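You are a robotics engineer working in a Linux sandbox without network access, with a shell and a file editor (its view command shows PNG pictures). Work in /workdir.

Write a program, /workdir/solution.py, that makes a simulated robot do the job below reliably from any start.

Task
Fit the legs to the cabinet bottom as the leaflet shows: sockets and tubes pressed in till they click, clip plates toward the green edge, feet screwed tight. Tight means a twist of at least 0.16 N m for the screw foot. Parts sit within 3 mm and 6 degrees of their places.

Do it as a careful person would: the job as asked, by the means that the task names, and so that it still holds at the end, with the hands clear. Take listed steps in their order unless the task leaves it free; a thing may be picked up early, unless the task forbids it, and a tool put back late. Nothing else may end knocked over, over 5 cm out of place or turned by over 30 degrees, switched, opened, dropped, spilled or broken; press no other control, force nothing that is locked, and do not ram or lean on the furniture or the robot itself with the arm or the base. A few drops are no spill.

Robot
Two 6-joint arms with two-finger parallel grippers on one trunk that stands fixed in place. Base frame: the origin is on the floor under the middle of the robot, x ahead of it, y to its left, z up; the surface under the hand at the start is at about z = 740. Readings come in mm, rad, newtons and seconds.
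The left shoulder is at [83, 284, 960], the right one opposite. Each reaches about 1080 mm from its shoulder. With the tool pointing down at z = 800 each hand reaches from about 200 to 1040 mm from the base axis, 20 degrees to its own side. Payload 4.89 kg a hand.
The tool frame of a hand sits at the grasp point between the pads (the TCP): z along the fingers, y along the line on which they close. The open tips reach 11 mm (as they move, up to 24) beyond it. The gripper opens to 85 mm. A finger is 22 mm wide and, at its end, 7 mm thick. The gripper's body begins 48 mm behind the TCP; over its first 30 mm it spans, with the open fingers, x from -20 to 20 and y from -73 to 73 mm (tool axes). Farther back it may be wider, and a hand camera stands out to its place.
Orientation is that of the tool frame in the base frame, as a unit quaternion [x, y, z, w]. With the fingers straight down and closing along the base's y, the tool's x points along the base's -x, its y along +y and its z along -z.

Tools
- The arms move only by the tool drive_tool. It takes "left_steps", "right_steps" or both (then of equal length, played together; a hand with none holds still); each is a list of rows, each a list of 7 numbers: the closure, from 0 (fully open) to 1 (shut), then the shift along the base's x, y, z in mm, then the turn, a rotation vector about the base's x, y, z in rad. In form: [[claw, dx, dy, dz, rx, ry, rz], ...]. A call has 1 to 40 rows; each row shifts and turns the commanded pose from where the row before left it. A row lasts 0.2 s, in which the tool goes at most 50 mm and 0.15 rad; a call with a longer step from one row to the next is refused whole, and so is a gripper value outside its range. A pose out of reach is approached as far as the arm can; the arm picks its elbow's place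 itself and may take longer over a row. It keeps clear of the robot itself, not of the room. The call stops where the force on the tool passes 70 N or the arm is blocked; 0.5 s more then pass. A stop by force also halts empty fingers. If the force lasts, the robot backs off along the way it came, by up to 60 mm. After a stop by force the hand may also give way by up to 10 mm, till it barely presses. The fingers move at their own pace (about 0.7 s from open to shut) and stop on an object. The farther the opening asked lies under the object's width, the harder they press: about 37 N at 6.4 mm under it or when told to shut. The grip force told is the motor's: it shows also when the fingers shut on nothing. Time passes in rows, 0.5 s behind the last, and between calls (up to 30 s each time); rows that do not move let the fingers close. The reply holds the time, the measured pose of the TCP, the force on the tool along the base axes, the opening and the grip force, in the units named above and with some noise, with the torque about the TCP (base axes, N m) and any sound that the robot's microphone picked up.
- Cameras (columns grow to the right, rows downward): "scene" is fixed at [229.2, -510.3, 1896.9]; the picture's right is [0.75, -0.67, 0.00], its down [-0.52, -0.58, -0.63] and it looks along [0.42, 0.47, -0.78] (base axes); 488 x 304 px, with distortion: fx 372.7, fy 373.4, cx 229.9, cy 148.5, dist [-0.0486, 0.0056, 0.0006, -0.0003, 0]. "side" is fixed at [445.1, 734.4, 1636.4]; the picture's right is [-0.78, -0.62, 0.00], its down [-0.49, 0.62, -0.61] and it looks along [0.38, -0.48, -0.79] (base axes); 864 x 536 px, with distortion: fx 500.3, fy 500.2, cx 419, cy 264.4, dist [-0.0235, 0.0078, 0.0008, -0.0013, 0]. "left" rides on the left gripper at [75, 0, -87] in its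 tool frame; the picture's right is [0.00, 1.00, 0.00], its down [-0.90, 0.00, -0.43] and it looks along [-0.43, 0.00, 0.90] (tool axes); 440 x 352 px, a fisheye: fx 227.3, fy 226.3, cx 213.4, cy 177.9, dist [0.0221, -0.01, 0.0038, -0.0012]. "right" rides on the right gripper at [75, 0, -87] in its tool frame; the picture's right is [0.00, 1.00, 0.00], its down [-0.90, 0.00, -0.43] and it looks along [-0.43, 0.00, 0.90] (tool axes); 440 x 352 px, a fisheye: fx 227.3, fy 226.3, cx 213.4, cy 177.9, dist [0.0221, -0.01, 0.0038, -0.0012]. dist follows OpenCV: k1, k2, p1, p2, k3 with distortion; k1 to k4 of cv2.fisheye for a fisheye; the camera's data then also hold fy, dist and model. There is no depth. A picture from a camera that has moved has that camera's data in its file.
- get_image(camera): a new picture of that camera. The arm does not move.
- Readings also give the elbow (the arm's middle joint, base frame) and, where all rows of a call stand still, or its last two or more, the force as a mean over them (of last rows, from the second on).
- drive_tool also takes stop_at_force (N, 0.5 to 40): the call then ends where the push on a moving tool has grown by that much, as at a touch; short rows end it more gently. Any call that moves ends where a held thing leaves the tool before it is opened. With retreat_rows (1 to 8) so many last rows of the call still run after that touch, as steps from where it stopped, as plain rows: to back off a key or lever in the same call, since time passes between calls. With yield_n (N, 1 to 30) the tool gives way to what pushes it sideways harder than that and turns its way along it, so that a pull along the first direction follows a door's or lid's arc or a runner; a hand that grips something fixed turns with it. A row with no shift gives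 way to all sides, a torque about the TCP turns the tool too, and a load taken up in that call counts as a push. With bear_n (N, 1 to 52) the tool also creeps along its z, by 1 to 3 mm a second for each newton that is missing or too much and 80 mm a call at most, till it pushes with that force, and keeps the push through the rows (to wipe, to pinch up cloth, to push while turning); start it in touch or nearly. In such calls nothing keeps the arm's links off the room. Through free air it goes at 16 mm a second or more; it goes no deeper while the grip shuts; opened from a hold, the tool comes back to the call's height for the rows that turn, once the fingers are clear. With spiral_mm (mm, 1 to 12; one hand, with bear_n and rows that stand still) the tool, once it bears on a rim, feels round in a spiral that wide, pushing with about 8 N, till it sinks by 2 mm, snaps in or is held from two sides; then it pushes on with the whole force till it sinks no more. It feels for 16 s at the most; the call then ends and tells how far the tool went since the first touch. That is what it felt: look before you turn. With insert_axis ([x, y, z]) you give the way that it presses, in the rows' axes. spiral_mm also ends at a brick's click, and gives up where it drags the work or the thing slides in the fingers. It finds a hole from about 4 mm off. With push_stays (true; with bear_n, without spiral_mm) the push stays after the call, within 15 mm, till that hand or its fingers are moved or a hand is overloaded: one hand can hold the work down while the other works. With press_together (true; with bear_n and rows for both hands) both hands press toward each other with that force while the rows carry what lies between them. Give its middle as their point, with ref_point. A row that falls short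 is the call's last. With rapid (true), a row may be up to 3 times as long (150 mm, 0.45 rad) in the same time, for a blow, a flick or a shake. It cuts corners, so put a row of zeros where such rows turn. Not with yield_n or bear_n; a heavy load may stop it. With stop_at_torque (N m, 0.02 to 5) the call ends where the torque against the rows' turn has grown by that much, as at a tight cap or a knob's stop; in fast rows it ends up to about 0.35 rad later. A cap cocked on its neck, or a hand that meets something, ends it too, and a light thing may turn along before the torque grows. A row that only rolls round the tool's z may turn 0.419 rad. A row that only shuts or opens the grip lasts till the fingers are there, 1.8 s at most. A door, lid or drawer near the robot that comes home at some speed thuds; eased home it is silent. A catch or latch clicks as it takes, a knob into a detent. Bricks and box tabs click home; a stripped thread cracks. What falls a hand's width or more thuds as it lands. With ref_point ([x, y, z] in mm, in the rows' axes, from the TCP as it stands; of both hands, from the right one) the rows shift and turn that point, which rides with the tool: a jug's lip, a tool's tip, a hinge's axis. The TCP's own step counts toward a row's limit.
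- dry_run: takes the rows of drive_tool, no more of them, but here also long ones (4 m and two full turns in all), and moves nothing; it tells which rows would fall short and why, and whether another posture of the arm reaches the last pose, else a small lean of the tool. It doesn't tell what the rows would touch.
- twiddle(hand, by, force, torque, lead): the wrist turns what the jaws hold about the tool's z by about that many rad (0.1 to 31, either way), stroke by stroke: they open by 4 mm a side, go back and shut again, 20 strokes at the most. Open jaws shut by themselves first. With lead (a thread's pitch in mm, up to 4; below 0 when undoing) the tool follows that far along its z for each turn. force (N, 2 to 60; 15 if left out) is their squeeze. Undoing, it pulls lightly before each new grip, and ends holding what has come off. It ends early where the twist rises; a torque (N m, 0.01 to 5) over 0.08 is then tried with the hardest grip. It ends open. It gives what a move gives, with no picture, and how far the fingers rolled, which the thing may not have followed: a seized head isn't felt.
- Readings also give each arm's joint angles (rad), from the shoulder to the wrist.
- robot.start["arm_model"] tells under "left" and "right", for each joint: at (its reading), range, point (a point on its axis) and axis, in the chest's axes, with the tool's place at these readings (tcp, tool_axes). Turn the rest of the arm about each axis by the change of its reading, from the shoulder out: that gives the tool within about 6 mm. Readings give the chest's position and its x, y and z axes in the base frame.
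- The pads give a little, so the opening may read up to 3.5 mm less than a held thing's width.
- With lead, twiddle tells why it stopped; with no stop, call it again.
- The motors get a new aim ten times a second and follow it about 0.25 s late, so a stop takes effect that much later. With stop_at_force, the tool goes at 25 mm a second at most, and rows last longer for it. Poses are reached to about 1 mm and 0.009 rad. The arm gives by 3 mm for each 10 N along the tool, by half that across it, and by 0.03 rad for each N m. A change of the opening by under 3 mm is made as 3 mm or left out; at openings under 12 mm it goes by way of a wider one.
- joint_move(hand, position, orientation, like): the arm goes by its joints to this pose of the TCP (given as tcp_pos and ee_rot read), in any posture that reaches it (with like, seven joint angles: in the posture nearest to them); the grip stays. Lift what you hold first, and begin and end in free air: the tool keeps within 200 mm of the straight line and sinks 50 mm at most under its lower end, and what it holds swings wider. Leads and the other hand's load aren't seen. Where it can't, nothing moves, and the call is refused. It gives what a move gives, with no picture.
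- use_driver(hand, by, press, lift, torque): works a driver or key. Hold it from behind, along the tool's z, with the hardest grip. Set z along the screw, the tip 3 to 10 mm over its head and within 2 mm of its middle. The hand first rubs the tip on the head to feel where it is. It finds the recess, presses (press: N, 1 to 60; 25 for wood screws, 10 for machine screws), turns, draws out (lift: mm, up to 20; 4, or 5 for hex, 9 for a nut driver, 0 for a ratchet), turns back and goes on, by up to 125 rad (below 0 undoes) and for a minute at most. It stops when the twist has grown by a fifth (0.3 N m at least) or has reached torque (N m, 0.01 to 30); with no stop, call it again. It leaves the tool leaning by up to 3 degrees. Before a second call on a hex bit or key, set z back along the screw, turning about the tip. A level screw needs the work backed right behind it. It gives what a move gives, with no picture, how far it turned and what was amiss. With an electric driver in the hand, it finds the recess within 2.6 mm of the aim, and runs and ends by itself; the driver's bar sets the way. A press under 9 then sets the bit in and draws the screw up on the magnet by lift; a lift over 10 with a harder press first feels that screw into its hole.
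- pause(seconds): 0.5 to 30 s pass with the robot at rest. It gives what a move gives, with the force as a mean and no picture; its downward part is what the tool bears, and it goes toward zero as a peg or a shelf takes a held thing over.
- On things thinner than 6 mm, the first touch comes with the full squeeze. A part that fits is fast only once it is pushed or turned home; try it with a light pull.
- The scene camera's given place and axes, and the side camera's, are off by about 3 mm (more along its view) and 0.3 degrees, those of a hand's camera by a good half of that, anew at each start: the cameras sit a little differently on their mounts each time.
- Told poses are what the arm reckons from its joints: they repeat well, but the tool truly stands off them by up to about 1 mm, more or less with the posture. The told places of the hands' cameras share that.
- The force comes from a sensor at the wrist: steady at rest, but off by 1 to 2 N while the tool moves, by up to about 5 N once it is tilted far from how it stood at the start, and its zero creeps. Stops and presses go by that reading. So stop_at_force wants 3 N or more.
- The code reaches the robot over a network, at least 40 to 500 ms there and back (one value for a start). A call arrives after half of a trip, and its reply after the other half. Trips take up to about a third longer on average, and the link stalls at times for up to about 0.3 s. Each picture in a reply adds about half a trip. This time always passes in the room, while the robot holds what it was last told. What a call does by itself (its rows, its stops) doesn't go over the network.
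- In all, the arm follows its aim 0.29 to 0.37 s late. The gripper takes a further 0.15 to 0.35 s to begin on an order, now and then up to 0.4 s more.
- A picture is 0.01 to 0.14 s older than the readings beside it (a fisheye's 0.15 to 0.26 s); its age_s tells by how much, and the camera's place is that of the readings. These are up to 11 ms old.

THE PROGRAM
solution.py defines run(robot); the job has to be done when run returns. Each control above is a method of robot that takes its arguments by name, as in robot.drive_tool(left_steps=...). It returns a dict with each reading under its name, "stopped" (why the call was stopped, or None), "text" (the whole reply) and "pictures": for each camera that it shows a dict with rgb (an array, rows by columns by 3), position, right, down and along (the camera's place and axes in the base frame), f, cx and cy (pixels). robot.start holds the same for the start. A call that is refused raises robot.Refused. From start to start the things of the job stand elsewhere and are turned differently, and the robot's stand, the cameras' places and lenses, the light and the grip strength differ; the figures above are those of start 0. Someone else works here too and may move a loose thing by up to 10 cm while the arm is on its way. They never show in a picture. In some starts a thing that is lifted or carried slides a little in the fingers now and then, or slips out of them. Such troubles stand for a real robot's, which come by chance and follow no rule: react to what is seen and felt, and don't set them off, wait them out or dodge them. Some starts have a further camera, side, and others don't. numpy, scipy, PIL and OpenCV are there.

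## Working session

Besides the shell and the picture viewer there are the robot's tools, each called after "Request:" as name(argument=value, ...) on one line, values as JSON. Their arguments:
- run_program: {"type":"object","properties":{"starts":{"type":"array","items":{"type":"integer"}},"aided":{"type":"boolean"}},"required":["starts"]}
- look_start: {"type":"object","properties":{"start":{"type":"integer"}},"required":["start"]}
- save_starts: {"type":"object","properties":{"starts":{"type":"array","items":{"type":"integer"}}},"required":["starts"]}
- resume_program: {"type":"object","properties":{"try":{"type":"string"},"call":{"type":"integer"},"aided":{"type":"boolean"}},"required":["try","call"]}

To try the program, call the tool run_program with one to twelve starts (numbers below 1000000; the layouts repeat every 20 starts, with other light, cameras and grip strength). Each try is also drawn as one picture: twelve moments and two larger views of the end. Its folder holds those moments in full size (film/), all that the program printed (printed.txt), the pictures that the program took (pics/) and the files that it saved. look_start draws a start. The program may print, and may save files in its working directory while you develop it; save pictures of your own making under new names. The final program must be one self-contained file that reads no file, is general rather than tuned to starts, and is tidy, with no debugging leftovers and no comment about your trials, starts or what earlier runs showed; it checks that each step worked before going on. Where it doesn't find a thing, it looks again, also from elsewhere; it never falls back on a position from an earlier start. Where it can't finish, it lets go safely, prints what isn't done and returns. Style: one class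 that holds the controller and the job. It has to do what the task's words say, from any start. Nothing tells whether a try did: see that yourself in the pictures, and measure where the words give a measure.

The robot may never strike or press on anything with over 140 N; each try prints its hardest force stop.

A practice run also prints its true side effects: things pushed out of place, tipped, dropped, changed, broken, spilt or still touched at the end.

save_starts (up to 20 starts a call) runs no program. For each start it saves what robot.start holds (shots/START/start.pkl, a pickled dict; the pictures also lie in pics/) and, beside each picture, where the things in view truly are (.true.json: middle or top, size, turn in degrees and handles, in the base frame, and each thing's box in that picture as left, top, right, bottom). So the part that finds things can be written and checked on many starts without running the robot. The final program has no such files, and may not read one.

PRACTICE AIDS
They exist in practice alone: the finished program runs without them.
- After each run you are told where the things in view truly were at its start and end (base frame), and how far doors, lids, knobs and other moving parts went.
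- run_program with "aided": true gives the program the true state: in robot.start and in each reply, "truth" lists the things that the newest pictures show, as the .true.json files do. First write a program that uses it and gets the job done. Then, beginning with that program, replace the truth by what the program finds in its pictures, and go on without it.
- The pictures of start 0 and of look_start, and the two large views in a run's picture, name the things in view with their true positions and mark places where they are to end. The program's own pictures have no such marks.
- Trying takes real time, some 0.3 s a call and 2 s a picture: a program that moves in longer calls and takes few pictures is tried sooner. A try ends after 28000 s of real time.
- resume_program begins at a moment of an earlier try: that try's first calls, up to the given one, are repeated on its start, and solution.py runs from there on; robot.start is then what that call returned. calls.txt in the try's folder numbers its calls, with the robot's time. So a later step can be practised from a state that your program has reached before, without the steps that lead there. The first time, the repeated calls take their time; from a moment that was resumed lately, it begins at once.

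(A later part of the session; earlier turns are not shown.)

```bash
cd /workdir; cat dev/off.py dev/base.py; cat /tmp/a.py /tmp/p.py /tmp/q.py
```

```text
import sys,pickle,glob,json,time
import numpy as np, cv2
from types import SimpleNamespace
from scipy.spatial.transform import Rotation
def build(extra=''):
    src=''.join(open(f).read() for f in sorted(glob.glob('/workdir/src/*.py')))
    ns={}; exec(compile(src,'sol','exec'),ns); open('/tmp/sol.py','w').write(src); return ns
def pic(f):
    r=pickle.load(open(f,'rb')); return list(r['pictures'].values())[0]
def draw(J,v,things,sc=2,col=(0,255,0)):
    im=cv2.resize(v.picture['rgb'][...,::-1].copy(),None,fx=sc,fy=sc,interpolation=cv2.INTER_CUBIC)
    im=(255*(im/255.)**.75).astype(np.uint8)
    for t in things:
        _,px,_=J.outline(v,t)
        for u in px:
            if np.all(np.abs(u)<2000): cv2.circle(im,tuple(((u+.5)*sc-.5).round().astype(int).tolist()),0 if sc<2 else 1,col,-1)
    return im
def tile(ims,cols):
    ims=list(ims)
    while len(ims)%cols: ims.append(np.zeros_like(ims[0]))
    return np.vstack([np.hstack(ims[i:i+cols]) for i in range(0,len(ims),cols)])
def blank(ns):
    L=ns['LegFitter']; J=L.__new__(L)
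    J.arms={h:SimpleNamespace(mount=SimpleNamespace(pos=np.array([75,0,-87.]),rot=J.camera_axes(ns['CAMERA_MOUNT'])),opening=85.1,wood=np.array([200,170,130.])) for h in ('left','right')}
    return J
SV=(1,2,3,6,8,9,12,13,15,16,19)
def truth(s):
    al={}
    for c in ('scene','side','left','right'):
        for t in json.load(open(f'/workdir/shots/{s}/pics/000_{c}.true.json'))['things']: al[t['name'],tuple(t['centre'])]=t
    return list(al.values())
def tmid(J,t):
    return J.middle(t)+(t.rot@[-6,0,0] if t.kind=='clip' else 0)
def surveyed(ns,s):
    J=blank(ns); J.table=740.; V=[]
    for h in ('left','right'):
        P=[pic(f'/workdir/runs/009_start{s}/{h}{i}.pkl') for i in range(5)]
        J.calibrate(h,[J.make_view(h,p) for p in P]); V+=[J.make_view(h,p) for p in P]
    ok=J.find_panel([V[0],V[5]]); J.p0=J.panel.pos.copy()
    J.nh=J.match_holes(V,np.array(list(ns['LEG_SPOTS'].values())),np.array([8,8,4,.02]),(14,8,4,3)); J.table=J.panel.pos[2]-18
    J.map_room(V)
    return J,V

def blank(ns,s=0):
    L=ns['LegFitter']
    if not hasattr(L,'take_aim'): L.take_aim=lambda s,h:None
    return L(SimpleNamespace(start=pickle.load(open(f'/workdir/shots/{s}/start.pkl','rb'))))
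def world(ns,s):
    J=blank(ns,s); J.panel=J.make('panel',[794,175,758],np.eye(3)); J.table_span=np.array([[570,-421],[1269,775.]])
    J.walls=[J.make("wall",[920,y,740],np.eye(3),[(0,0,0,500,200,0,-300,1000)]) for y in (-421-ns['WALL_ROOM']-200,775+ns['WALL_ROOM']+200)]
    import os
    if s in SV:
        if not os.path.exists(f'/tmp/st{s}.pkl'): pickle.dump(surveyed(ns,s)[0].stands,open(f'/tmp/st{s}.pkl','wb'))
        J.stands=pickle.load(open(f'/tmp/st{s}.pkl','rb'))
    for t in truth(s):
        for k in ns['PARTS']:
            if k in t['name']:
                R=J.about_z(np.radians(t['yaw']+90)); J.loose.append(J.make(k,np.r_[t['centre'][:2],740]+(R@[6,0,0] if k=='clip' else 0),R))
    return J
import numpy as np, pickle, time
from scipy.spatial.transform import Rotation as Rot
DOWN=Rot.from_quat([0,1,0,0])
def ori(yaw=0,pitch=0): return Rot.from_euler('z',yaw,degrees=True)*Rot.from_euler('y',-pitch,degrees=True)*DOWN
KNOWN=('time_s','left_','right_','chest ','left joints','right joints')
class P:
    def __init__(s,r):
        s.r=r; s.last=r.start; s.claw={h:1-r.start[h+'_width']/85.1 if r.start[h+'_gripper_force']<3 else 1 for h in ('left','right')}
        s.claw={h:min(1,max(0,c)) for h,c in s.claw.items()}
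        s.cmd={}; s.sync('left'); s.sync('right')
    def sync(s,h): s.cmd[h]=(np.array(s.last[h+'_tcp_pos'],float),Rot.from_quat(s.last[h+'_ee_rot']))
    def rep(s,h,tag):
        r=s.last; e=(Rot.from_quat(r[h+'_ee_rot'])*DOWN.inv()).as_euler('ZYX',degrees=True)
        extra=[l for l in r['text'].split('\n') if not l.startswith(KNOWN)]
        print(tag,h,r['time_s'],r[h+'_tcp_pos'],np.round(e,1),'F',r.get(h+'_mean force',r[h+'_contact_force']),'T',r[h+'_ft_torque'],'w',r[h+'_width'],r[h+'_gripper_force'],extra or '')
    def rows(s,h,rows,tag='rows',**k):
        s.last=s.r.drive_tool(**{h+'_steps':[[float(x) for x in r] for r in rows]},**k); s.claw[h]=rows[-1][0]
        s.rep(h,tag); s.sync(h); return s.last
    def move(s,h,p,R=None,claw=None,step=45,still=2,tag='move',**k):
        p0,R0=s.cmd[h]; R=R0 if R is None else R; d=np.array(p,float)-p0; rv=(R*R0.inv()).as_rotvec()
        c=s.claw[h] if claw is None else claw
        n=int(max(1,np.ceil(np.linalg.norm(d)/step),np.ceil(np.linalg.norm(rv)/0.14)))
        s.rows(h,[[c,*(d/n),*(rv/n)]]*n+[[c,0,0,0,0,0,0]]*still,tag=tag,**k)
        if not s.last['stopped'] and not k and np.linalg.norm(s.cmd[h][0]-p)<25: s.cmd[h]=(np.array(p,float),R)
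        return s.last
    def grip(s,h,c):
        k=s.cmd[h]; s.rows(h,[[c,0,0,0,0,0,0]]*3,tag='grip'); s.cmd[h]=k
    def look(s,h,name):
        r=s.r.get_image(camera=h); pickle.dump(r,open(f'{name}.pkl','wb')); return r
    def truth(s,name,cam='side'):
        r=s.r.get_image(camera=cam)
        for t in r.get('truth',[]):
            if name in t['name']: print('   truth',t['name'],t['centre'],t['yaw'],t['tilt'],t['foot_top_z'],{k:v for k,v in t.items() if k not in('name','centre','yaw','tilt','foot_top_z','size','box')})
    def find(s,name,xy):
        best=None
        for cam in ('left','side','scene'):
            r=s.r.get_image(camera=cam)
            c=[t for t in r.get('truth',[]) if name in t['name']]
            if c:
                t=min(c,key=lambda t:np.hypot(t['centre'][0]-xy[0],t['centre'][1]-xy[1])); d=np.hypot(t['centre'][0]-xy[0],t['centre'][1]-xy[1])
                if best is None or d<best[0]: best=(d,t)
                if d<30: break
        t=best[1]; print('   truth',t['name'],t['centre'],t['yaw'],t['tilt'],t['foot_top_z']); return t
    def go(s,h,p,R=None,**k):
        R=s.cmd[h][1] if R is None else R
        s.move(h,p,R,**k); s.sync(h)
        if np.linalg.norm(s.cmd[h][0]-p)>0.6 or (s.cmd[h][1]*R.inv()).magnitude()>0.004: s.move(h,p,R,tag='fix')
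        else: s.cmd[h]=(np.array(p,float),R)
import sys; sys.path.insert(0,'dev')
from off import *
ns=build(); E={}
for s in SV:
    t0=time.time(); J,V=surveyed(ns,s); t1=time.time()
    F=J.find_parts(V,J.panel.pos,(400,620)); T=truth(s)
    st=J.stands[0]
    print(s,J.p0.round(0),J.panel.pos.round(1),J.nh,J.table_span.round().ravel(),len(J.stands),(st.pos+st.rot[:,1]*st.shape[0,1]).round()[:2],st.shape[0,4].round(),'n',len(F),len(J.dbg),'t %.1f %.1f'%(t1-t0,time.time()-t1))
    for f in J.dbg:
        c=[t for t in T if f.kind in t['name']]; t=min(c,key=lambda t:np.linalg.norm(tmid(J,f)-t['centre'])); d=tmid(J,f)-t['centre']
        ok=np.linalg.norm(d)<6 and f.rot[2,2]>.9
        yaw=np.degrees(np.arctan2(f.rot[1,0],f.rot[0,0]))-90-t['yaw']; yaw=J.wrap(yaw,90) if f.kind=='socket' else J.wrap(yaw,360) if f.kind=='clip' else 0
        E.setdefault((f.kind,ok),[]).append([*d,yaw,f.share,f.score,f.bias if hasattr(f,'bias') else 0])
        if not ok and any(f is g for g in F): print('   false',f.kind,f.pos.round(),f.rot[2,2].round(),round(f.share,2))
for k,v in sorted(E.items()):
    v=np.array(v); print(k,len(v),*((('mean',v.mean(0).round(2),'sd',v.std(0).round(2),'min',v.min(0)[4:6].round(2))) if k[1] else ('top shares',np.sort(v[:,4])[-5:].round(2))))
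import sys; sys.path.insert(0,'dev')
from off import *
ns=build(); P=ns['PARTS']
J=blank(ns); print({k:v for k,v in vars(J.arms['left']).items() if k in('base','upper','fore','offset','link','length')}, J.arms['right'].offset)
for s in range(20):
    J=world(ns,s); o=[]; t0=time.time()
    for k in P:
        for leg in J.legs:
            if k=='clip' and 'rear' in leg.name: continue
            h=leg.name.split()[1]; tg=J.seated(k,leg); rise=P[k]['entry']-P[k]['seat']+ns['HOVER']
            c=[(J.best_grasp(h,p,tg,rise),p) for p in J.loose if p.kind==k and (p.pos[1]>175)==(h=='left')]
            (cost,pose,op),p=min(c,key=lambda c:c[0][0])
            J.loose=[q for q in J.loose if q is not p]
            if pose is None: o.append(f'{k[0].upper()}XXX{p.pos[:2].round()}')
            else:
                hc,hp=J.best_hold(h,J.in_hand(p,pose[:3],J.tool_axes(pose)),tg,rise)
                o.append(f'{k[0].upper()}{cost:.0f}:{np.degrees(pose[3]):.0f}/{np.degrees(pose[4]):.0f}>{np.degrees(hp[3]):.0f}'+('n' if op<P[k]['width']+20 else ''))
            leg.fitted.append(k)
    print(s,' '.join(o),'%.1fs'%(time.time()-t0))
import sys; sys.path.insert(0,'dev')
from off import *
ns=build(); P=ns['PARTS']
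for s in range(20):
    J=world(ns,s); J.loose=[p for p in J.loose if p.kind in('clip','foot')]
    for leg in J.legs: leg.fitted=['socket','tube']
    p=[p for p in J.loose if p.kind=='clip' and p.pos[1]<175][0]; leg=J.legs[3]; tg=J.seated('clip',leg)
    c=J.best_grasp('right',p,tg,118)
    G=J.grasps(p); G=G[(np.abs(G[:,3])<1.5)&(G[:,4]>-.5)&(G[:,4]<.9)]
    o=[]; oth=[q for q in J.loose if q is not p]
    W=J.walls
    for g in G:
        sm=[J.shifted(g,back=b) for b in (0,35,70)]+[J.shifted(g,[0,0,25])]
        J.walls=W; a,sl=J.clearance('right',sm,57,None,oth); J.walls=[]; b,_=J.clearance('right',sm,57,None,oth)
        o.append('%d:%s'%(round(np.degrees(g[4])),'R' if sl.min()<6 else 'O' if b.min()<2.5 else 'W%d'%a.min() if a.min()<2.5 else 'ok'))
    J.walls=W
    print(s,p.pos[:2].round(),round(np.degrees(G[0,3])),'%.1f'%c[0],' '.join(o))
print([ (round(np.degrees(g[4])),round(float(J.best_hold('right',J.in_hand(p,g[:3],J.tool_axes(g)),tg,118,oth)[0]),1)) for g in G])
```

View /workdir/start0/pics/000_side.png

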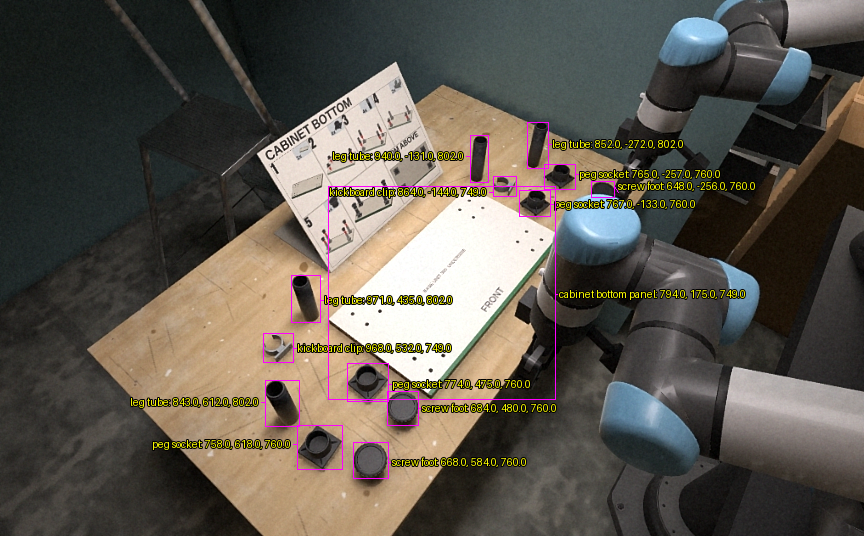

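```bash
cd /workdir; ls runs; for r in 004 005; do echo == $r; cut -c1-260 runs/${r}_start0/printed.txt | head -60; done
```

```text
002_start0
003_start0
004_start0
005_start0
006_start0
007_start0
008_start0
009_start1
009_start12
009_start13
009_start15
009_start16
009_start19
009_start2
009_start3
009_start6
009_start8
009_start9
== 004
move right 2.1 [560.1, -200.5, 1049.8] [0. 0. 0.] F [-0.44, -0.48, -0.46] T [-0.02, -0.02, 0.0] w 85.1 0.0 
move left 4.9 [773.8, 474.6, 900.2] [-1.   0.1 -0.2] F [0.53, 0.71, -0.36] T [-0.03, -0.11, -0.01] w 68.5 0.1 
move left 6.9 [774.1, 474.9, 780.2] [-1.   0.2 -0.2] F [0.09, 0.8, -0.04] T [-0.09, -0.01, 0.0] w 68.5 0.1 
grip left 9.3 [774.0, 474.9, 780.2] [-1.   0.1 -0.2] F [-0.07, 0.6, 0.26] T [-0.06, -0.02, 0.0] w 0.0 29.1 
move left 11.2 [774.2, 474.7, 850.4] [-0.9  0.1 -0.2] F [-0.39, -0.23, 0.45] T [0.0, -0.02, 0.0] w 0.0 29.0 
move left 13.2 [713.1, 364.7, 850.1] [0. 0. 0.] F [-0.68, -0.15, 0.31] T [0.0, -0.01, -0.01] w 0.0 28.9 
move left 15.6 [712.9, 364.7, 801.0] [0. 0. 0.] F [-0.05, 0.11, 0.26] T [-0.01, -0.06, 0.01] w 0.0 29.6 
step left 18.0 [713.2, 364.9, 799.1] [0. 0. 0.] F [0.14, 0.22, 0.21] T [-0.02, 0.03, 0.0] w 0.0 29.3 
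step left 19.8 [713.0, 364.6, 797.2] [0. 0. 0.] F [0.09, 0.43, 0.44] T [-0.07, -0.01, 0.01] w 0.0 29.9 
step left 21.7 [713.1, 364.5, 795.2] [0. 0. 0.] F [0.32, 0.37, -0.03] T [-0.07, 0.05, 0.0] w 0.0 29.3 
step left 23.5 [713.2, 364.6, 793.3] [0. 0. 0.] F [0.2, 0.22, -0.18] T [-0.04, 0.03, 0.02] w 0.0 29.3 
step left 25.3 [713.1, 364.5, 791.2] [0. 0. 0.] F [0.03, 0.02, 0.13] T [0.0, 0.01, 0.01] w 0.0 28.9 
step left 27.2 [713.2, 364.6, 789.3] [0. 0. 0.] F [0.25, -0.34, 0.26] T [0.07, 0.04, 0.0] w 0.0 29.0 
step left 29.0 [713.1, 364.8, 787.3] [0. 0. 0.] F [0.09, 0.29, 0.59] T [-0.03, 0.0, 0.02] w 0.0 28.8 
step left 30.9 [713.3, 364.7, 785.5] [0. 0. 0.] F [0.17, 0.52, 0.23] T [-0.1, 0.03, 0.02] w 0.0 29.2 
step left 32.7 [713.2, 364.6, 783.2] [0. 0. 0.] F [0.12, 0.47, 0.25] T [-0.06, 0.04, 0.0] w 0.0 29.1 
step left 34.6 [713.1, 364.7, 782.0] [0. 0. 0.] F [-0.05, 0.53, 2.02] T [-0.09, 0.02, 0.0] w 0.0 28.0 
step left 36.5 [713.1, 364.7, 782.0] [0. 0. 0.] F [-1.19, 0.71, 7.19] T [-0.08, 0.14, 0.01] w 0.0 27.2 
   truth peg socket [732.0, 516.0, 760.0] -100.0 0 [740.0, 780.0] {}
   truth peg socket [767.0, -133.0, 760.0] -99.0 0 [740.0, 780.0] {}
   truth peg socket [758.0, 618.0, 760.0] -83.0 0 [740.0, 780.0] {}
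   truth peg socket [765.0, -257.0, 760.0] -101.0 0 [740.0, 780.0] {}
grip left 40.2 [713.0, 364.6, 781.9] [0. 0. 0.] F [0.0, 0.45, 0.78] T [-0.03, 0.02, 0.01] w 68.8 0.1 
move left 42.3 [713.0, 364.6, 900.0] [0. 0. 0.] F [-0.43, -0.2, 0.04] T [0.01, -0.02, 0.0] w 68.8 0.2 
   truth peg socket [732.0, 516.0, 760.0] -100.0 0 [740.0, 780.0] {}
   truth peg socket [767.0, -133.0, 760.0] -99.0 0 [740.0, 780.0] {}
   truth peg socket [758.0, 618.0, 760.0] -83.0 0 [740.0, 780.0] {}
   truth peg socket [765.0, -257.0, 760.0] -101.0 0 [740.0, 780.0] {}
move left 45.5 [758.0, 618.3, 900.1] [ 6.8  0.  -0.3] F [0.19, 0.52, 0.14] T [0.04, 0.01, 0.0] w 68.8 0.0 
move left 47.5 [757.8, 617.4, 779.8] [ 6.8  0.  -0.3] F [0.1, 0.21, 0.04] T [0.02, -0.02, 0.0] w 68.8 0.1 
grip left 50.2 [757.8, 617.3, 780.1] [ 6.8  0.  -0.3] F [-0.21, -0.11, 0.52] T [-0.02, -0.02, 0.01] w 41.9 36.8 
move left 52.2 [758.1, 618.0, 900.0] [ 6.8  0.  -0.3] F [-0.17, 0.33, 0.05] T [-0.07, 0.03, 0.0] w 41.9 36.6 
move left 55.0 [876.9, 365.1, 900.2] [ 0.  -0.1 -0.2] F [0.29, 0.0, -0.27] T [-0.03, -0.04, -0.01] w 41.6 35.4 
move left 57.1 [879.0, 366.5, 800.7] [ 0.  -0.1 -0.2] F [0.33, 0.06, -0.26] T [-0.03, -0.03, 0.0] w 41.6 35.1 
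spiral left 74.9 [879.7, 365.8, 796.8] [-0.6 -0.3  0. ] F [-0.6, 0.32, 7.71] T [0.13, -0.07, -0.06] w 41.3 34.6 ['the left tool went since the first touch: [0.2, -0.7, -1.0]']
   truth peg socket [732.0, 516.0, 760.0] -100.0 0 [740.0, 780.0] {}
   truth peg socket [767.0, -133.0, 760.0] -99.0 0 [740.0, 780.0] {}
   truth peg socket [880.0, 366.0, 778.0] -81.0 0 [758.0, 798.0] {}
   truth peg socket [765.0, -257.0, 760.0] -101.0 0 [740.0, 780.0] {}
grip left 78.1 [879.0, 365.1, 797.0] [-0.6 -0.2  0. ] F [-0.5, 0.08, 0.63] T [0.0, -0.05, 0.01] w 68.5 0.1 
move left 80.1 [875.3, 363.9, 916.0] [-0.1 -0.2  0. ] F [-0.84, 0.09, 0.33] T [0.0, -0.11, -0.01] w 68.5 0.1 
   truth peg socket [732.0, 516.0, 760.0] -100.0 0 [740.0, 780.0] {}
   truth peg socket [767.0, -133.0, 760.0] -99.0 0 [740.0, 780.0] {}
   truth peg socket [879.0, 366.0, 778.0] -81.0 0 [758.0, 798.0] {}
   truth peg socket [765.0, -257.0, 760.0] -101.0 0 [740.0, 780.0] {}
move left 83.3 [841.5, 611.5, 915.7] [ 0.5  0.5 -0.1] F [-0.31, 0.77, 0.05] T [0.0, -0.07, 0.0] w 68.5 0.1 
move left 85.2 [841.5, 610.7, 840.8] [ 0.5  0.5 -0.1] F [0.27, 0.68, -0.25] T [-0.13, 0.01, 0.01] w 68.5 0.1 
grip left 87.6 [841.5, 610.7, 841.0] [ 0.5  0.5 -0.1] F [0.03, 0.84, 0.24] T [-0.12, 0.02, 0.02] w 33.3 36.3 
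move left 89.8 [841.2, 611.2, 996.5] [ 0.5  0.5 -0.1] F [-0.6, 0.01, 0.1] T [-0.03, 0.02, 0.0] w 33.3 36.7 
move left 92.5 [875.3, 364.0, 996.3] [ 0.5  0.5 -0.1] F [-0.36, -0.39, -0.2] T [-0.03, -0.07, 0.0] w 33.3 36.7 
move left 95.0 [876.1, 364.1, 890.7] [ 0.5  0.5 -0.1] F [0.16, 0.19, -0.71] T [-0.05, -0.01, 0.01] w 33.3 36.9 
step left 97.4 [875.9, 364.3, 887.8] [ 0.5  0.5 -0.1] F [-0.19, 0.33, -0.18] T [-0.04, 0.0, 0.01] w 33.3 36.6 
step left 99.3 [875.9, 364.2, 884.9] [ 0.5  0.5 -0.1] F [0.15, 0.19, 0.04] T [-0.01, 0.04, 0.0] w 33.3 36.6 
step left 101.1 [875.6, 364.1, 881.9] [ 0.5  0.5 -0.1] F [0.01, 0.41, -0.09] T [-0.04, 0.01, 0.01] w 33.3 37.0 
step left 102.9 [875.8, 364.0, 878.8] [ 0.5  0.5 -0.1] F [-0.18, 0.11, -0.12] T [0.01, -0.04, 0.01] w 33.3 36.7 
step left 104.8 [876.0, 364.1, 875.5] [ 0.5  0.5 -0.1] F [-0.28, -0.17, -0.25] T [0.04, -0.02, 0.01] w 33.3 36.8 
step left 106.6 [876.1, 364.2, 874.6] [ 0.5  0.5 -0.1] F [-1.01, 0.14, 3.41] T [0.0, -0.08, 0.0] w 33.3 36.7 
step left 108.5 [876.2, 364.4, 874.6] [ 0.5  0.5 -0.2] F [-1.89, 0.22, 7.8] T [-0.06, 0.02, -0.02] w 33.3 36.7 
step left 110.3 [876.2, 364.4, 874.5] [ 0.5  0.5 -0.2] F [-3.11, 0.05, 13.1] T [0.0, 0.0, -0.01] w 33.3 36.2 
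step left 112.1 [876.2, 364.4, 874.4] [ 0.5  0.5 -0.2] F [-4.75, 0.08, 18.76] T [-0.08, 0.09, -0.01] w 33.3 36.7 
== 005
move right 2.1 [560.2, -200.1, 1050.0] [0. 0. 0.] F [-0.53, -0.42, -0.44] T [-0.09, -0.08, -0.01] w 85.1 0.0 
move left 5.3 [757.9, 617.9, 879.6] [0. 0. 0.] F [0.25, 0.58, -0.07] T [-0.02, -0.06, 0.01] w 68.5 0.0 
   truth peg socket [758.0, 618.0, 760.0] -83.0 0 [740.0, 780.0]
move left 7.5 [757.9, 617.7, 879.8] [0. 0. 0.] F [-0.34, 0.12, 0.08] T [0.0, -0.02, 0.0] w 68.5 0.1 
   truth peg socket [758.0, 618.0, 760.0] -83.0 0 [740.0, 780.0]
move left 9.7 [757.9, 617.7, 879.8] [7.1 0.  0. ] F [-0.44, -0.06, 0.12] T [0.02, -0.03, 0.02] w 68.5 0.0 
move left 11.7 [758.2, 618.1, 779.7] [7.1 0.  0. ] F [0.16, 0.17, -0.26] T [0.05, -0.06, 0.02] w 68.5 0.1 
grip left 14.0 [758.2, 618.1, 780.1] [7.1 0.  0. ] F [-0.46, -0.07, 0.18] T [0.01, -0.03, 0.02] w 41.9 36.8 
move left 16.0 [758.3, 617.9, 880.1] [7.1 0.  0. ] F [-0.34, 0.18, 0.0] T [-0.01, -0.03, -0.01] w 41.9 36.7 
move left 18.6 [713.8, 364.8, 879.7] [7.1 0.  0. ] F [-0.31, -0.55, -0.26] T [-0.04, -0.01, 0.0] w 41.9 36.7 
move left 20.5 [713.4, 364.9, 800.3] [0.2 0.2 0. ] F [0.34, 0.11, -0.65] T [0.02, -0.04, 0.01] w 41.9 36.5 
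fix left 22.2 [713.5, 364.8, 801.6] [-0.2 -0.2 -0.3] F [-0.41, 0.25, -0.31] T [-0.03, -0.05, 0.01] w 41.9 36.6 
   truth peg socket [713.0, 365.0, 781.0] -90.0 1 [761.0, 802.0]
move left 24.4 [713.5, 364.8, 801.5] [-0.2 -0.2 -0.3] F [-0.38, 0.28, -0.35] T [-0.01, -0.03, 0.01] w 41.9 36.5 
fix left 26.0 [712.8, 365.3, 801.2] [-0.3 -0.2  0.5] F [-0.23, 0.25, -0.33] T [-0.04, -0.06, 0.0] w 41.9 36.2 
   truth peg socket [713.0, 366.0, 781.0] -90.0 0 [761.0, 802.0]
step left 29.0 [712.7, 365.3, 798.1] [-0.3 -0.2  0.5] F [-0.07, 0.28, 0.26] T [-0.04, -0.03, 0.02] w 41.9 37.3 
step left 30.8 [712.9, 364.8, 796.9] [-0.3 -0.3  0.2] F [1.19, -1.69, 1.85] T [-0.14, 0.01, -0.02] w 41.9 36.7 
step left 32.7 [713.0, 364.8, 795.6] [-0.2 -0.3  0.2] F [2.45, -1.91, 4.29] T [-0.19, -0.02, -0.01] w 41.9 36.7 
step left 34.6 [713.0, 364.7, 793.9] [-0.3 -0.2  0.3] F [-0.49, -0.7, 7.45] T [-0.14, 0.06, -0.02] w 41.9 36.8 
step left 36.5 [712.9, 364.8, 793.5] [-0.3 -0.3  0.2] F [0.64, -1.93, 10.45] T [-0.15, 0.01, 0.01] w 41.9 36.7 
step left 38.3 [713.0, 364.9, 792.6] [-0.3 -0.3  0.2] F [-1.09, -1.66, 14.49] T [-0.16, 0.04, 0.0] w 41.9 36.5 
step left 40.1 [713.0, 364.9, 792.1] [-0.3 -0.3  0.2] F [-1.33, -2.02, 18.55] T [-0.2, 0.09, -0.01] w 41.9 36.6 
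step left 42.0 [713.0, 364.8, 788.0] [-0.3 -0.2  0.5] F [-2.94, -0.86, 15.68] T [-0.11, 0.08, 0.0] w 41.9 36.7 ['heard: snap']
step left 43.8 [713.1, 364.9, 787.8] [-0.3 -0.3  0.2] F [-1.86, -2.04, 18.99] T [-0.29, 0.15, 0.08] w 41.9 36.9 
step left 45.6 [713.0, 364.9, 787.7] [-0.3 -0.5  0.2] F [-4.14, -2.37, 25.74] T [-0.16, 0.14, 0.0] w 41.9 36.4 
step left 47.5 [713.0, 364.8, 787.4] [-0.3 -0.6  0.3] F [-5.35, -2.5, 29.44] T [-0.14, 0.07, 0.0] w 41.9 36.7 
step left 49.3 [713.3, 364.7, 785.1] [-0.3 -0.6  0.2] F [-4.26, -2.54, 29.54] T [-0.12, 0.1, -0.01] w 41.9 37.1 
step left 51.2 [713.4, 364.7, 784.9] [-0.3 -0.6  0.3] F [-6.84, -2.65, 34.75] T [-0.14, 0.12, 0.03] w 41.9 36.7 
step left 53.0 [713.4, 364.8, 784.6] [-0.3 -0.5  0.1] F [-8.44, -2.26, 40.86] T [-0.24, 0.27, -0.01] w 41.9 36.4 
step left 54.8 [713.7, 364.9, 784.4] [-0.3 -0.5  0. ] F [-10.01, -2.24, 46.09] T [-0.28, 0.31, 0.01] w 41.9 37.0 
step left 56.7 [713.7, 364.9, 784.4] [-0.3 -0.5  0.1] F [-9.12, -0.35, 50.1] T [-0.28, 0.37, -0.01] w 41.9 36.6 
   truth peg socket [713.0, 365.0, 768.0] -90.0 0 [748.0, 788.0]
grip left 61.0 [713.7, 364.8, 784.4] [-0.3 -0.3  0.1] F [0.31, 0.08, 0.3] T [-0.02, 0.01, 0.01] w 67.5 0.0 
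move left 63.1 [712.7, 365.5, 880.2] [-0.3 -0.1  0.3] F [-0.57, 0.38, 0.51] T [-0.04, 0.01, 0.0] w 67.5 0.1 
fix left 64.7 [713.0, 364.0, 880.3] [0.3 0.3 0. ] F [0.01, 0.18, -0.09] T [-0.02, 0.01, 0.0] w 67.5 0.2 
   truth peg socket [713.0, 365.0, 768.0] -90.0 0 [748.0, 788.0]
move left 67.3 [773.4, 474.7, 879.9] [0.3 0.3 0. ] F [0.2, 0.72, 0.11] T [-0.06, 0.0, 0.0] w 67.5 0.1 
fix left 69.0 [774.4, 474.9, 879.7] [-0.1 -0.2  0. ] F [-0.21, 0.33, 0.6] T [-0.04, -0.02, -0.01] w 67.5 0.1 
   truth peg socket [774.0, 475.0, 760.0] -91.0 0 [740.0, 780.0]
move left 71.2 [774.4, 474.9, 879.7] [-0.1 -0.2  0. ] F [-0.28, 0.38, 0.81] T [-0.09, -0.05, -0.01] w 67.5 0.0 
fix left 72.8 [774.4, 474.9, 879.7] [-0.1 -0.2  0. ] F [-0.28, 0.36, 0.78] T [-0.1, -0.03, -0.02] w 67.5 0.1 
   truth peg socket [774.0, 475.0, 760.0] -91.0 0 [740.0, 780.0]
move left 75.0 [774.1, 474.9, 880.4] [-0.9 -0.2  0. ] F [-0.11, 0.03, 0.11] T [0.0, -0.02, -0.01] w 67.8 0.1 
fix left 76.6 [774.1, 474.9, 880.4] [-0.9 -0.2  0. ] F [-0.1, -0.07, 0.13] T [0.01, 0.01, -0.01] w 67.8 0.2 
move left 78.7 [774.1, 475.6, 780.2] [-0.9  0.5 -0. ] F [-0.08, 0.06, -0.14] T [-0.01, -0.05, 0.02] w 67.5 0.1 
fix left 80.3 [773.0, 474.6, 779.3] [-0.9 -0.3  0.1] F [-0.21, 0.1, 0.12] T [0.0, -0.04, 0.0] w 67.5 0.1 
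grip left 82.5 [773.8, 474.3, 779.0] [-0.9 -0.2  0.1] F [-0.05, 0.3, 0.34] T [-0.08, 0.03, 0.0] w 41.9 36.6 
move left 84.5 [773.4, 474.3, 879.8] [-0.9 -0.2  0.1] F [-0.45, 0.08, 0.07] T [-0.03, 0.0, -0.03] w 41.9 36.7 
move left 86.8 [876.5, 364.1, 879.4] [-0.9 -0.2  0. ] F [0.0, -0.03, -0.21] T [-0.03, -0.04, 0.01] w 41.9 36.6 
move left 88.6 [877.2, 364.9, 800.7] [-0.1 -0.2  0. ] F [0.32, 0.16, -0.44] T [-0.02, -0.03, 0.01] w 41.9 36.4 
fix left 90.3 [877.0, 364.9, 800.5] [-0.1 -0.2  0. ] F [-0.21, 0.12, 0.19] T [-0.05, -0.01, 0.01] w 41.9 36.1 
   truth peg socket [878.0, 365.0, 781.0] -90.0 0 [761.0, 801.0]
move left 92.5 [877.0, 364.9, 800.5] [-0.1 -0.2  0. ] F [-0.19, 0.12, 0.16] T [-0.02, -0.04, 0.02] w 41.9 36.6 
fix left 94.1 [877.2, 364.8, 801.5] [-0.1 -0.2  0. ] F [-0.61, 0.53, 0.09] T [-0.11, -0.09, 0.0] w 41.9 36.3 
   truth peg socket [878.0, 365.0, 782.0] -90.0 0 [762.0, 802.0]
move left 96.4 [878.3, 366.4, 801.2] [-0.1 -0.2  0. ] F [-0.29, -0.23, 0.03] T [0.02, -0.02, -0.01] w 41.9 36.9 
spiral left 102.4 [876.9, 364.7, 784.7] [ 0.3 -0.3 -0. ] F [-1.29, 0.14, 11.37] T [-0.21, -0.08, -0.03] w 41.9 36.4 ['the left tool went since the first touch: [-2.2, -1.1, -12.7]', 'heard: snap', 'stopped in row 3 (left hand): it sank and bears again, or is h
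   truth peg socket [877.0, 365.0, 768.0] -90.0 0 [748.0, 788.0]
grip left 105.4 [876.8, 364.7, 784.7] [ 0.3 -0.2 -0.1] F [-0.26, 0.25, 0.42] T [-0.04, -0.02, 0.01] w 67.5 0.0 
```

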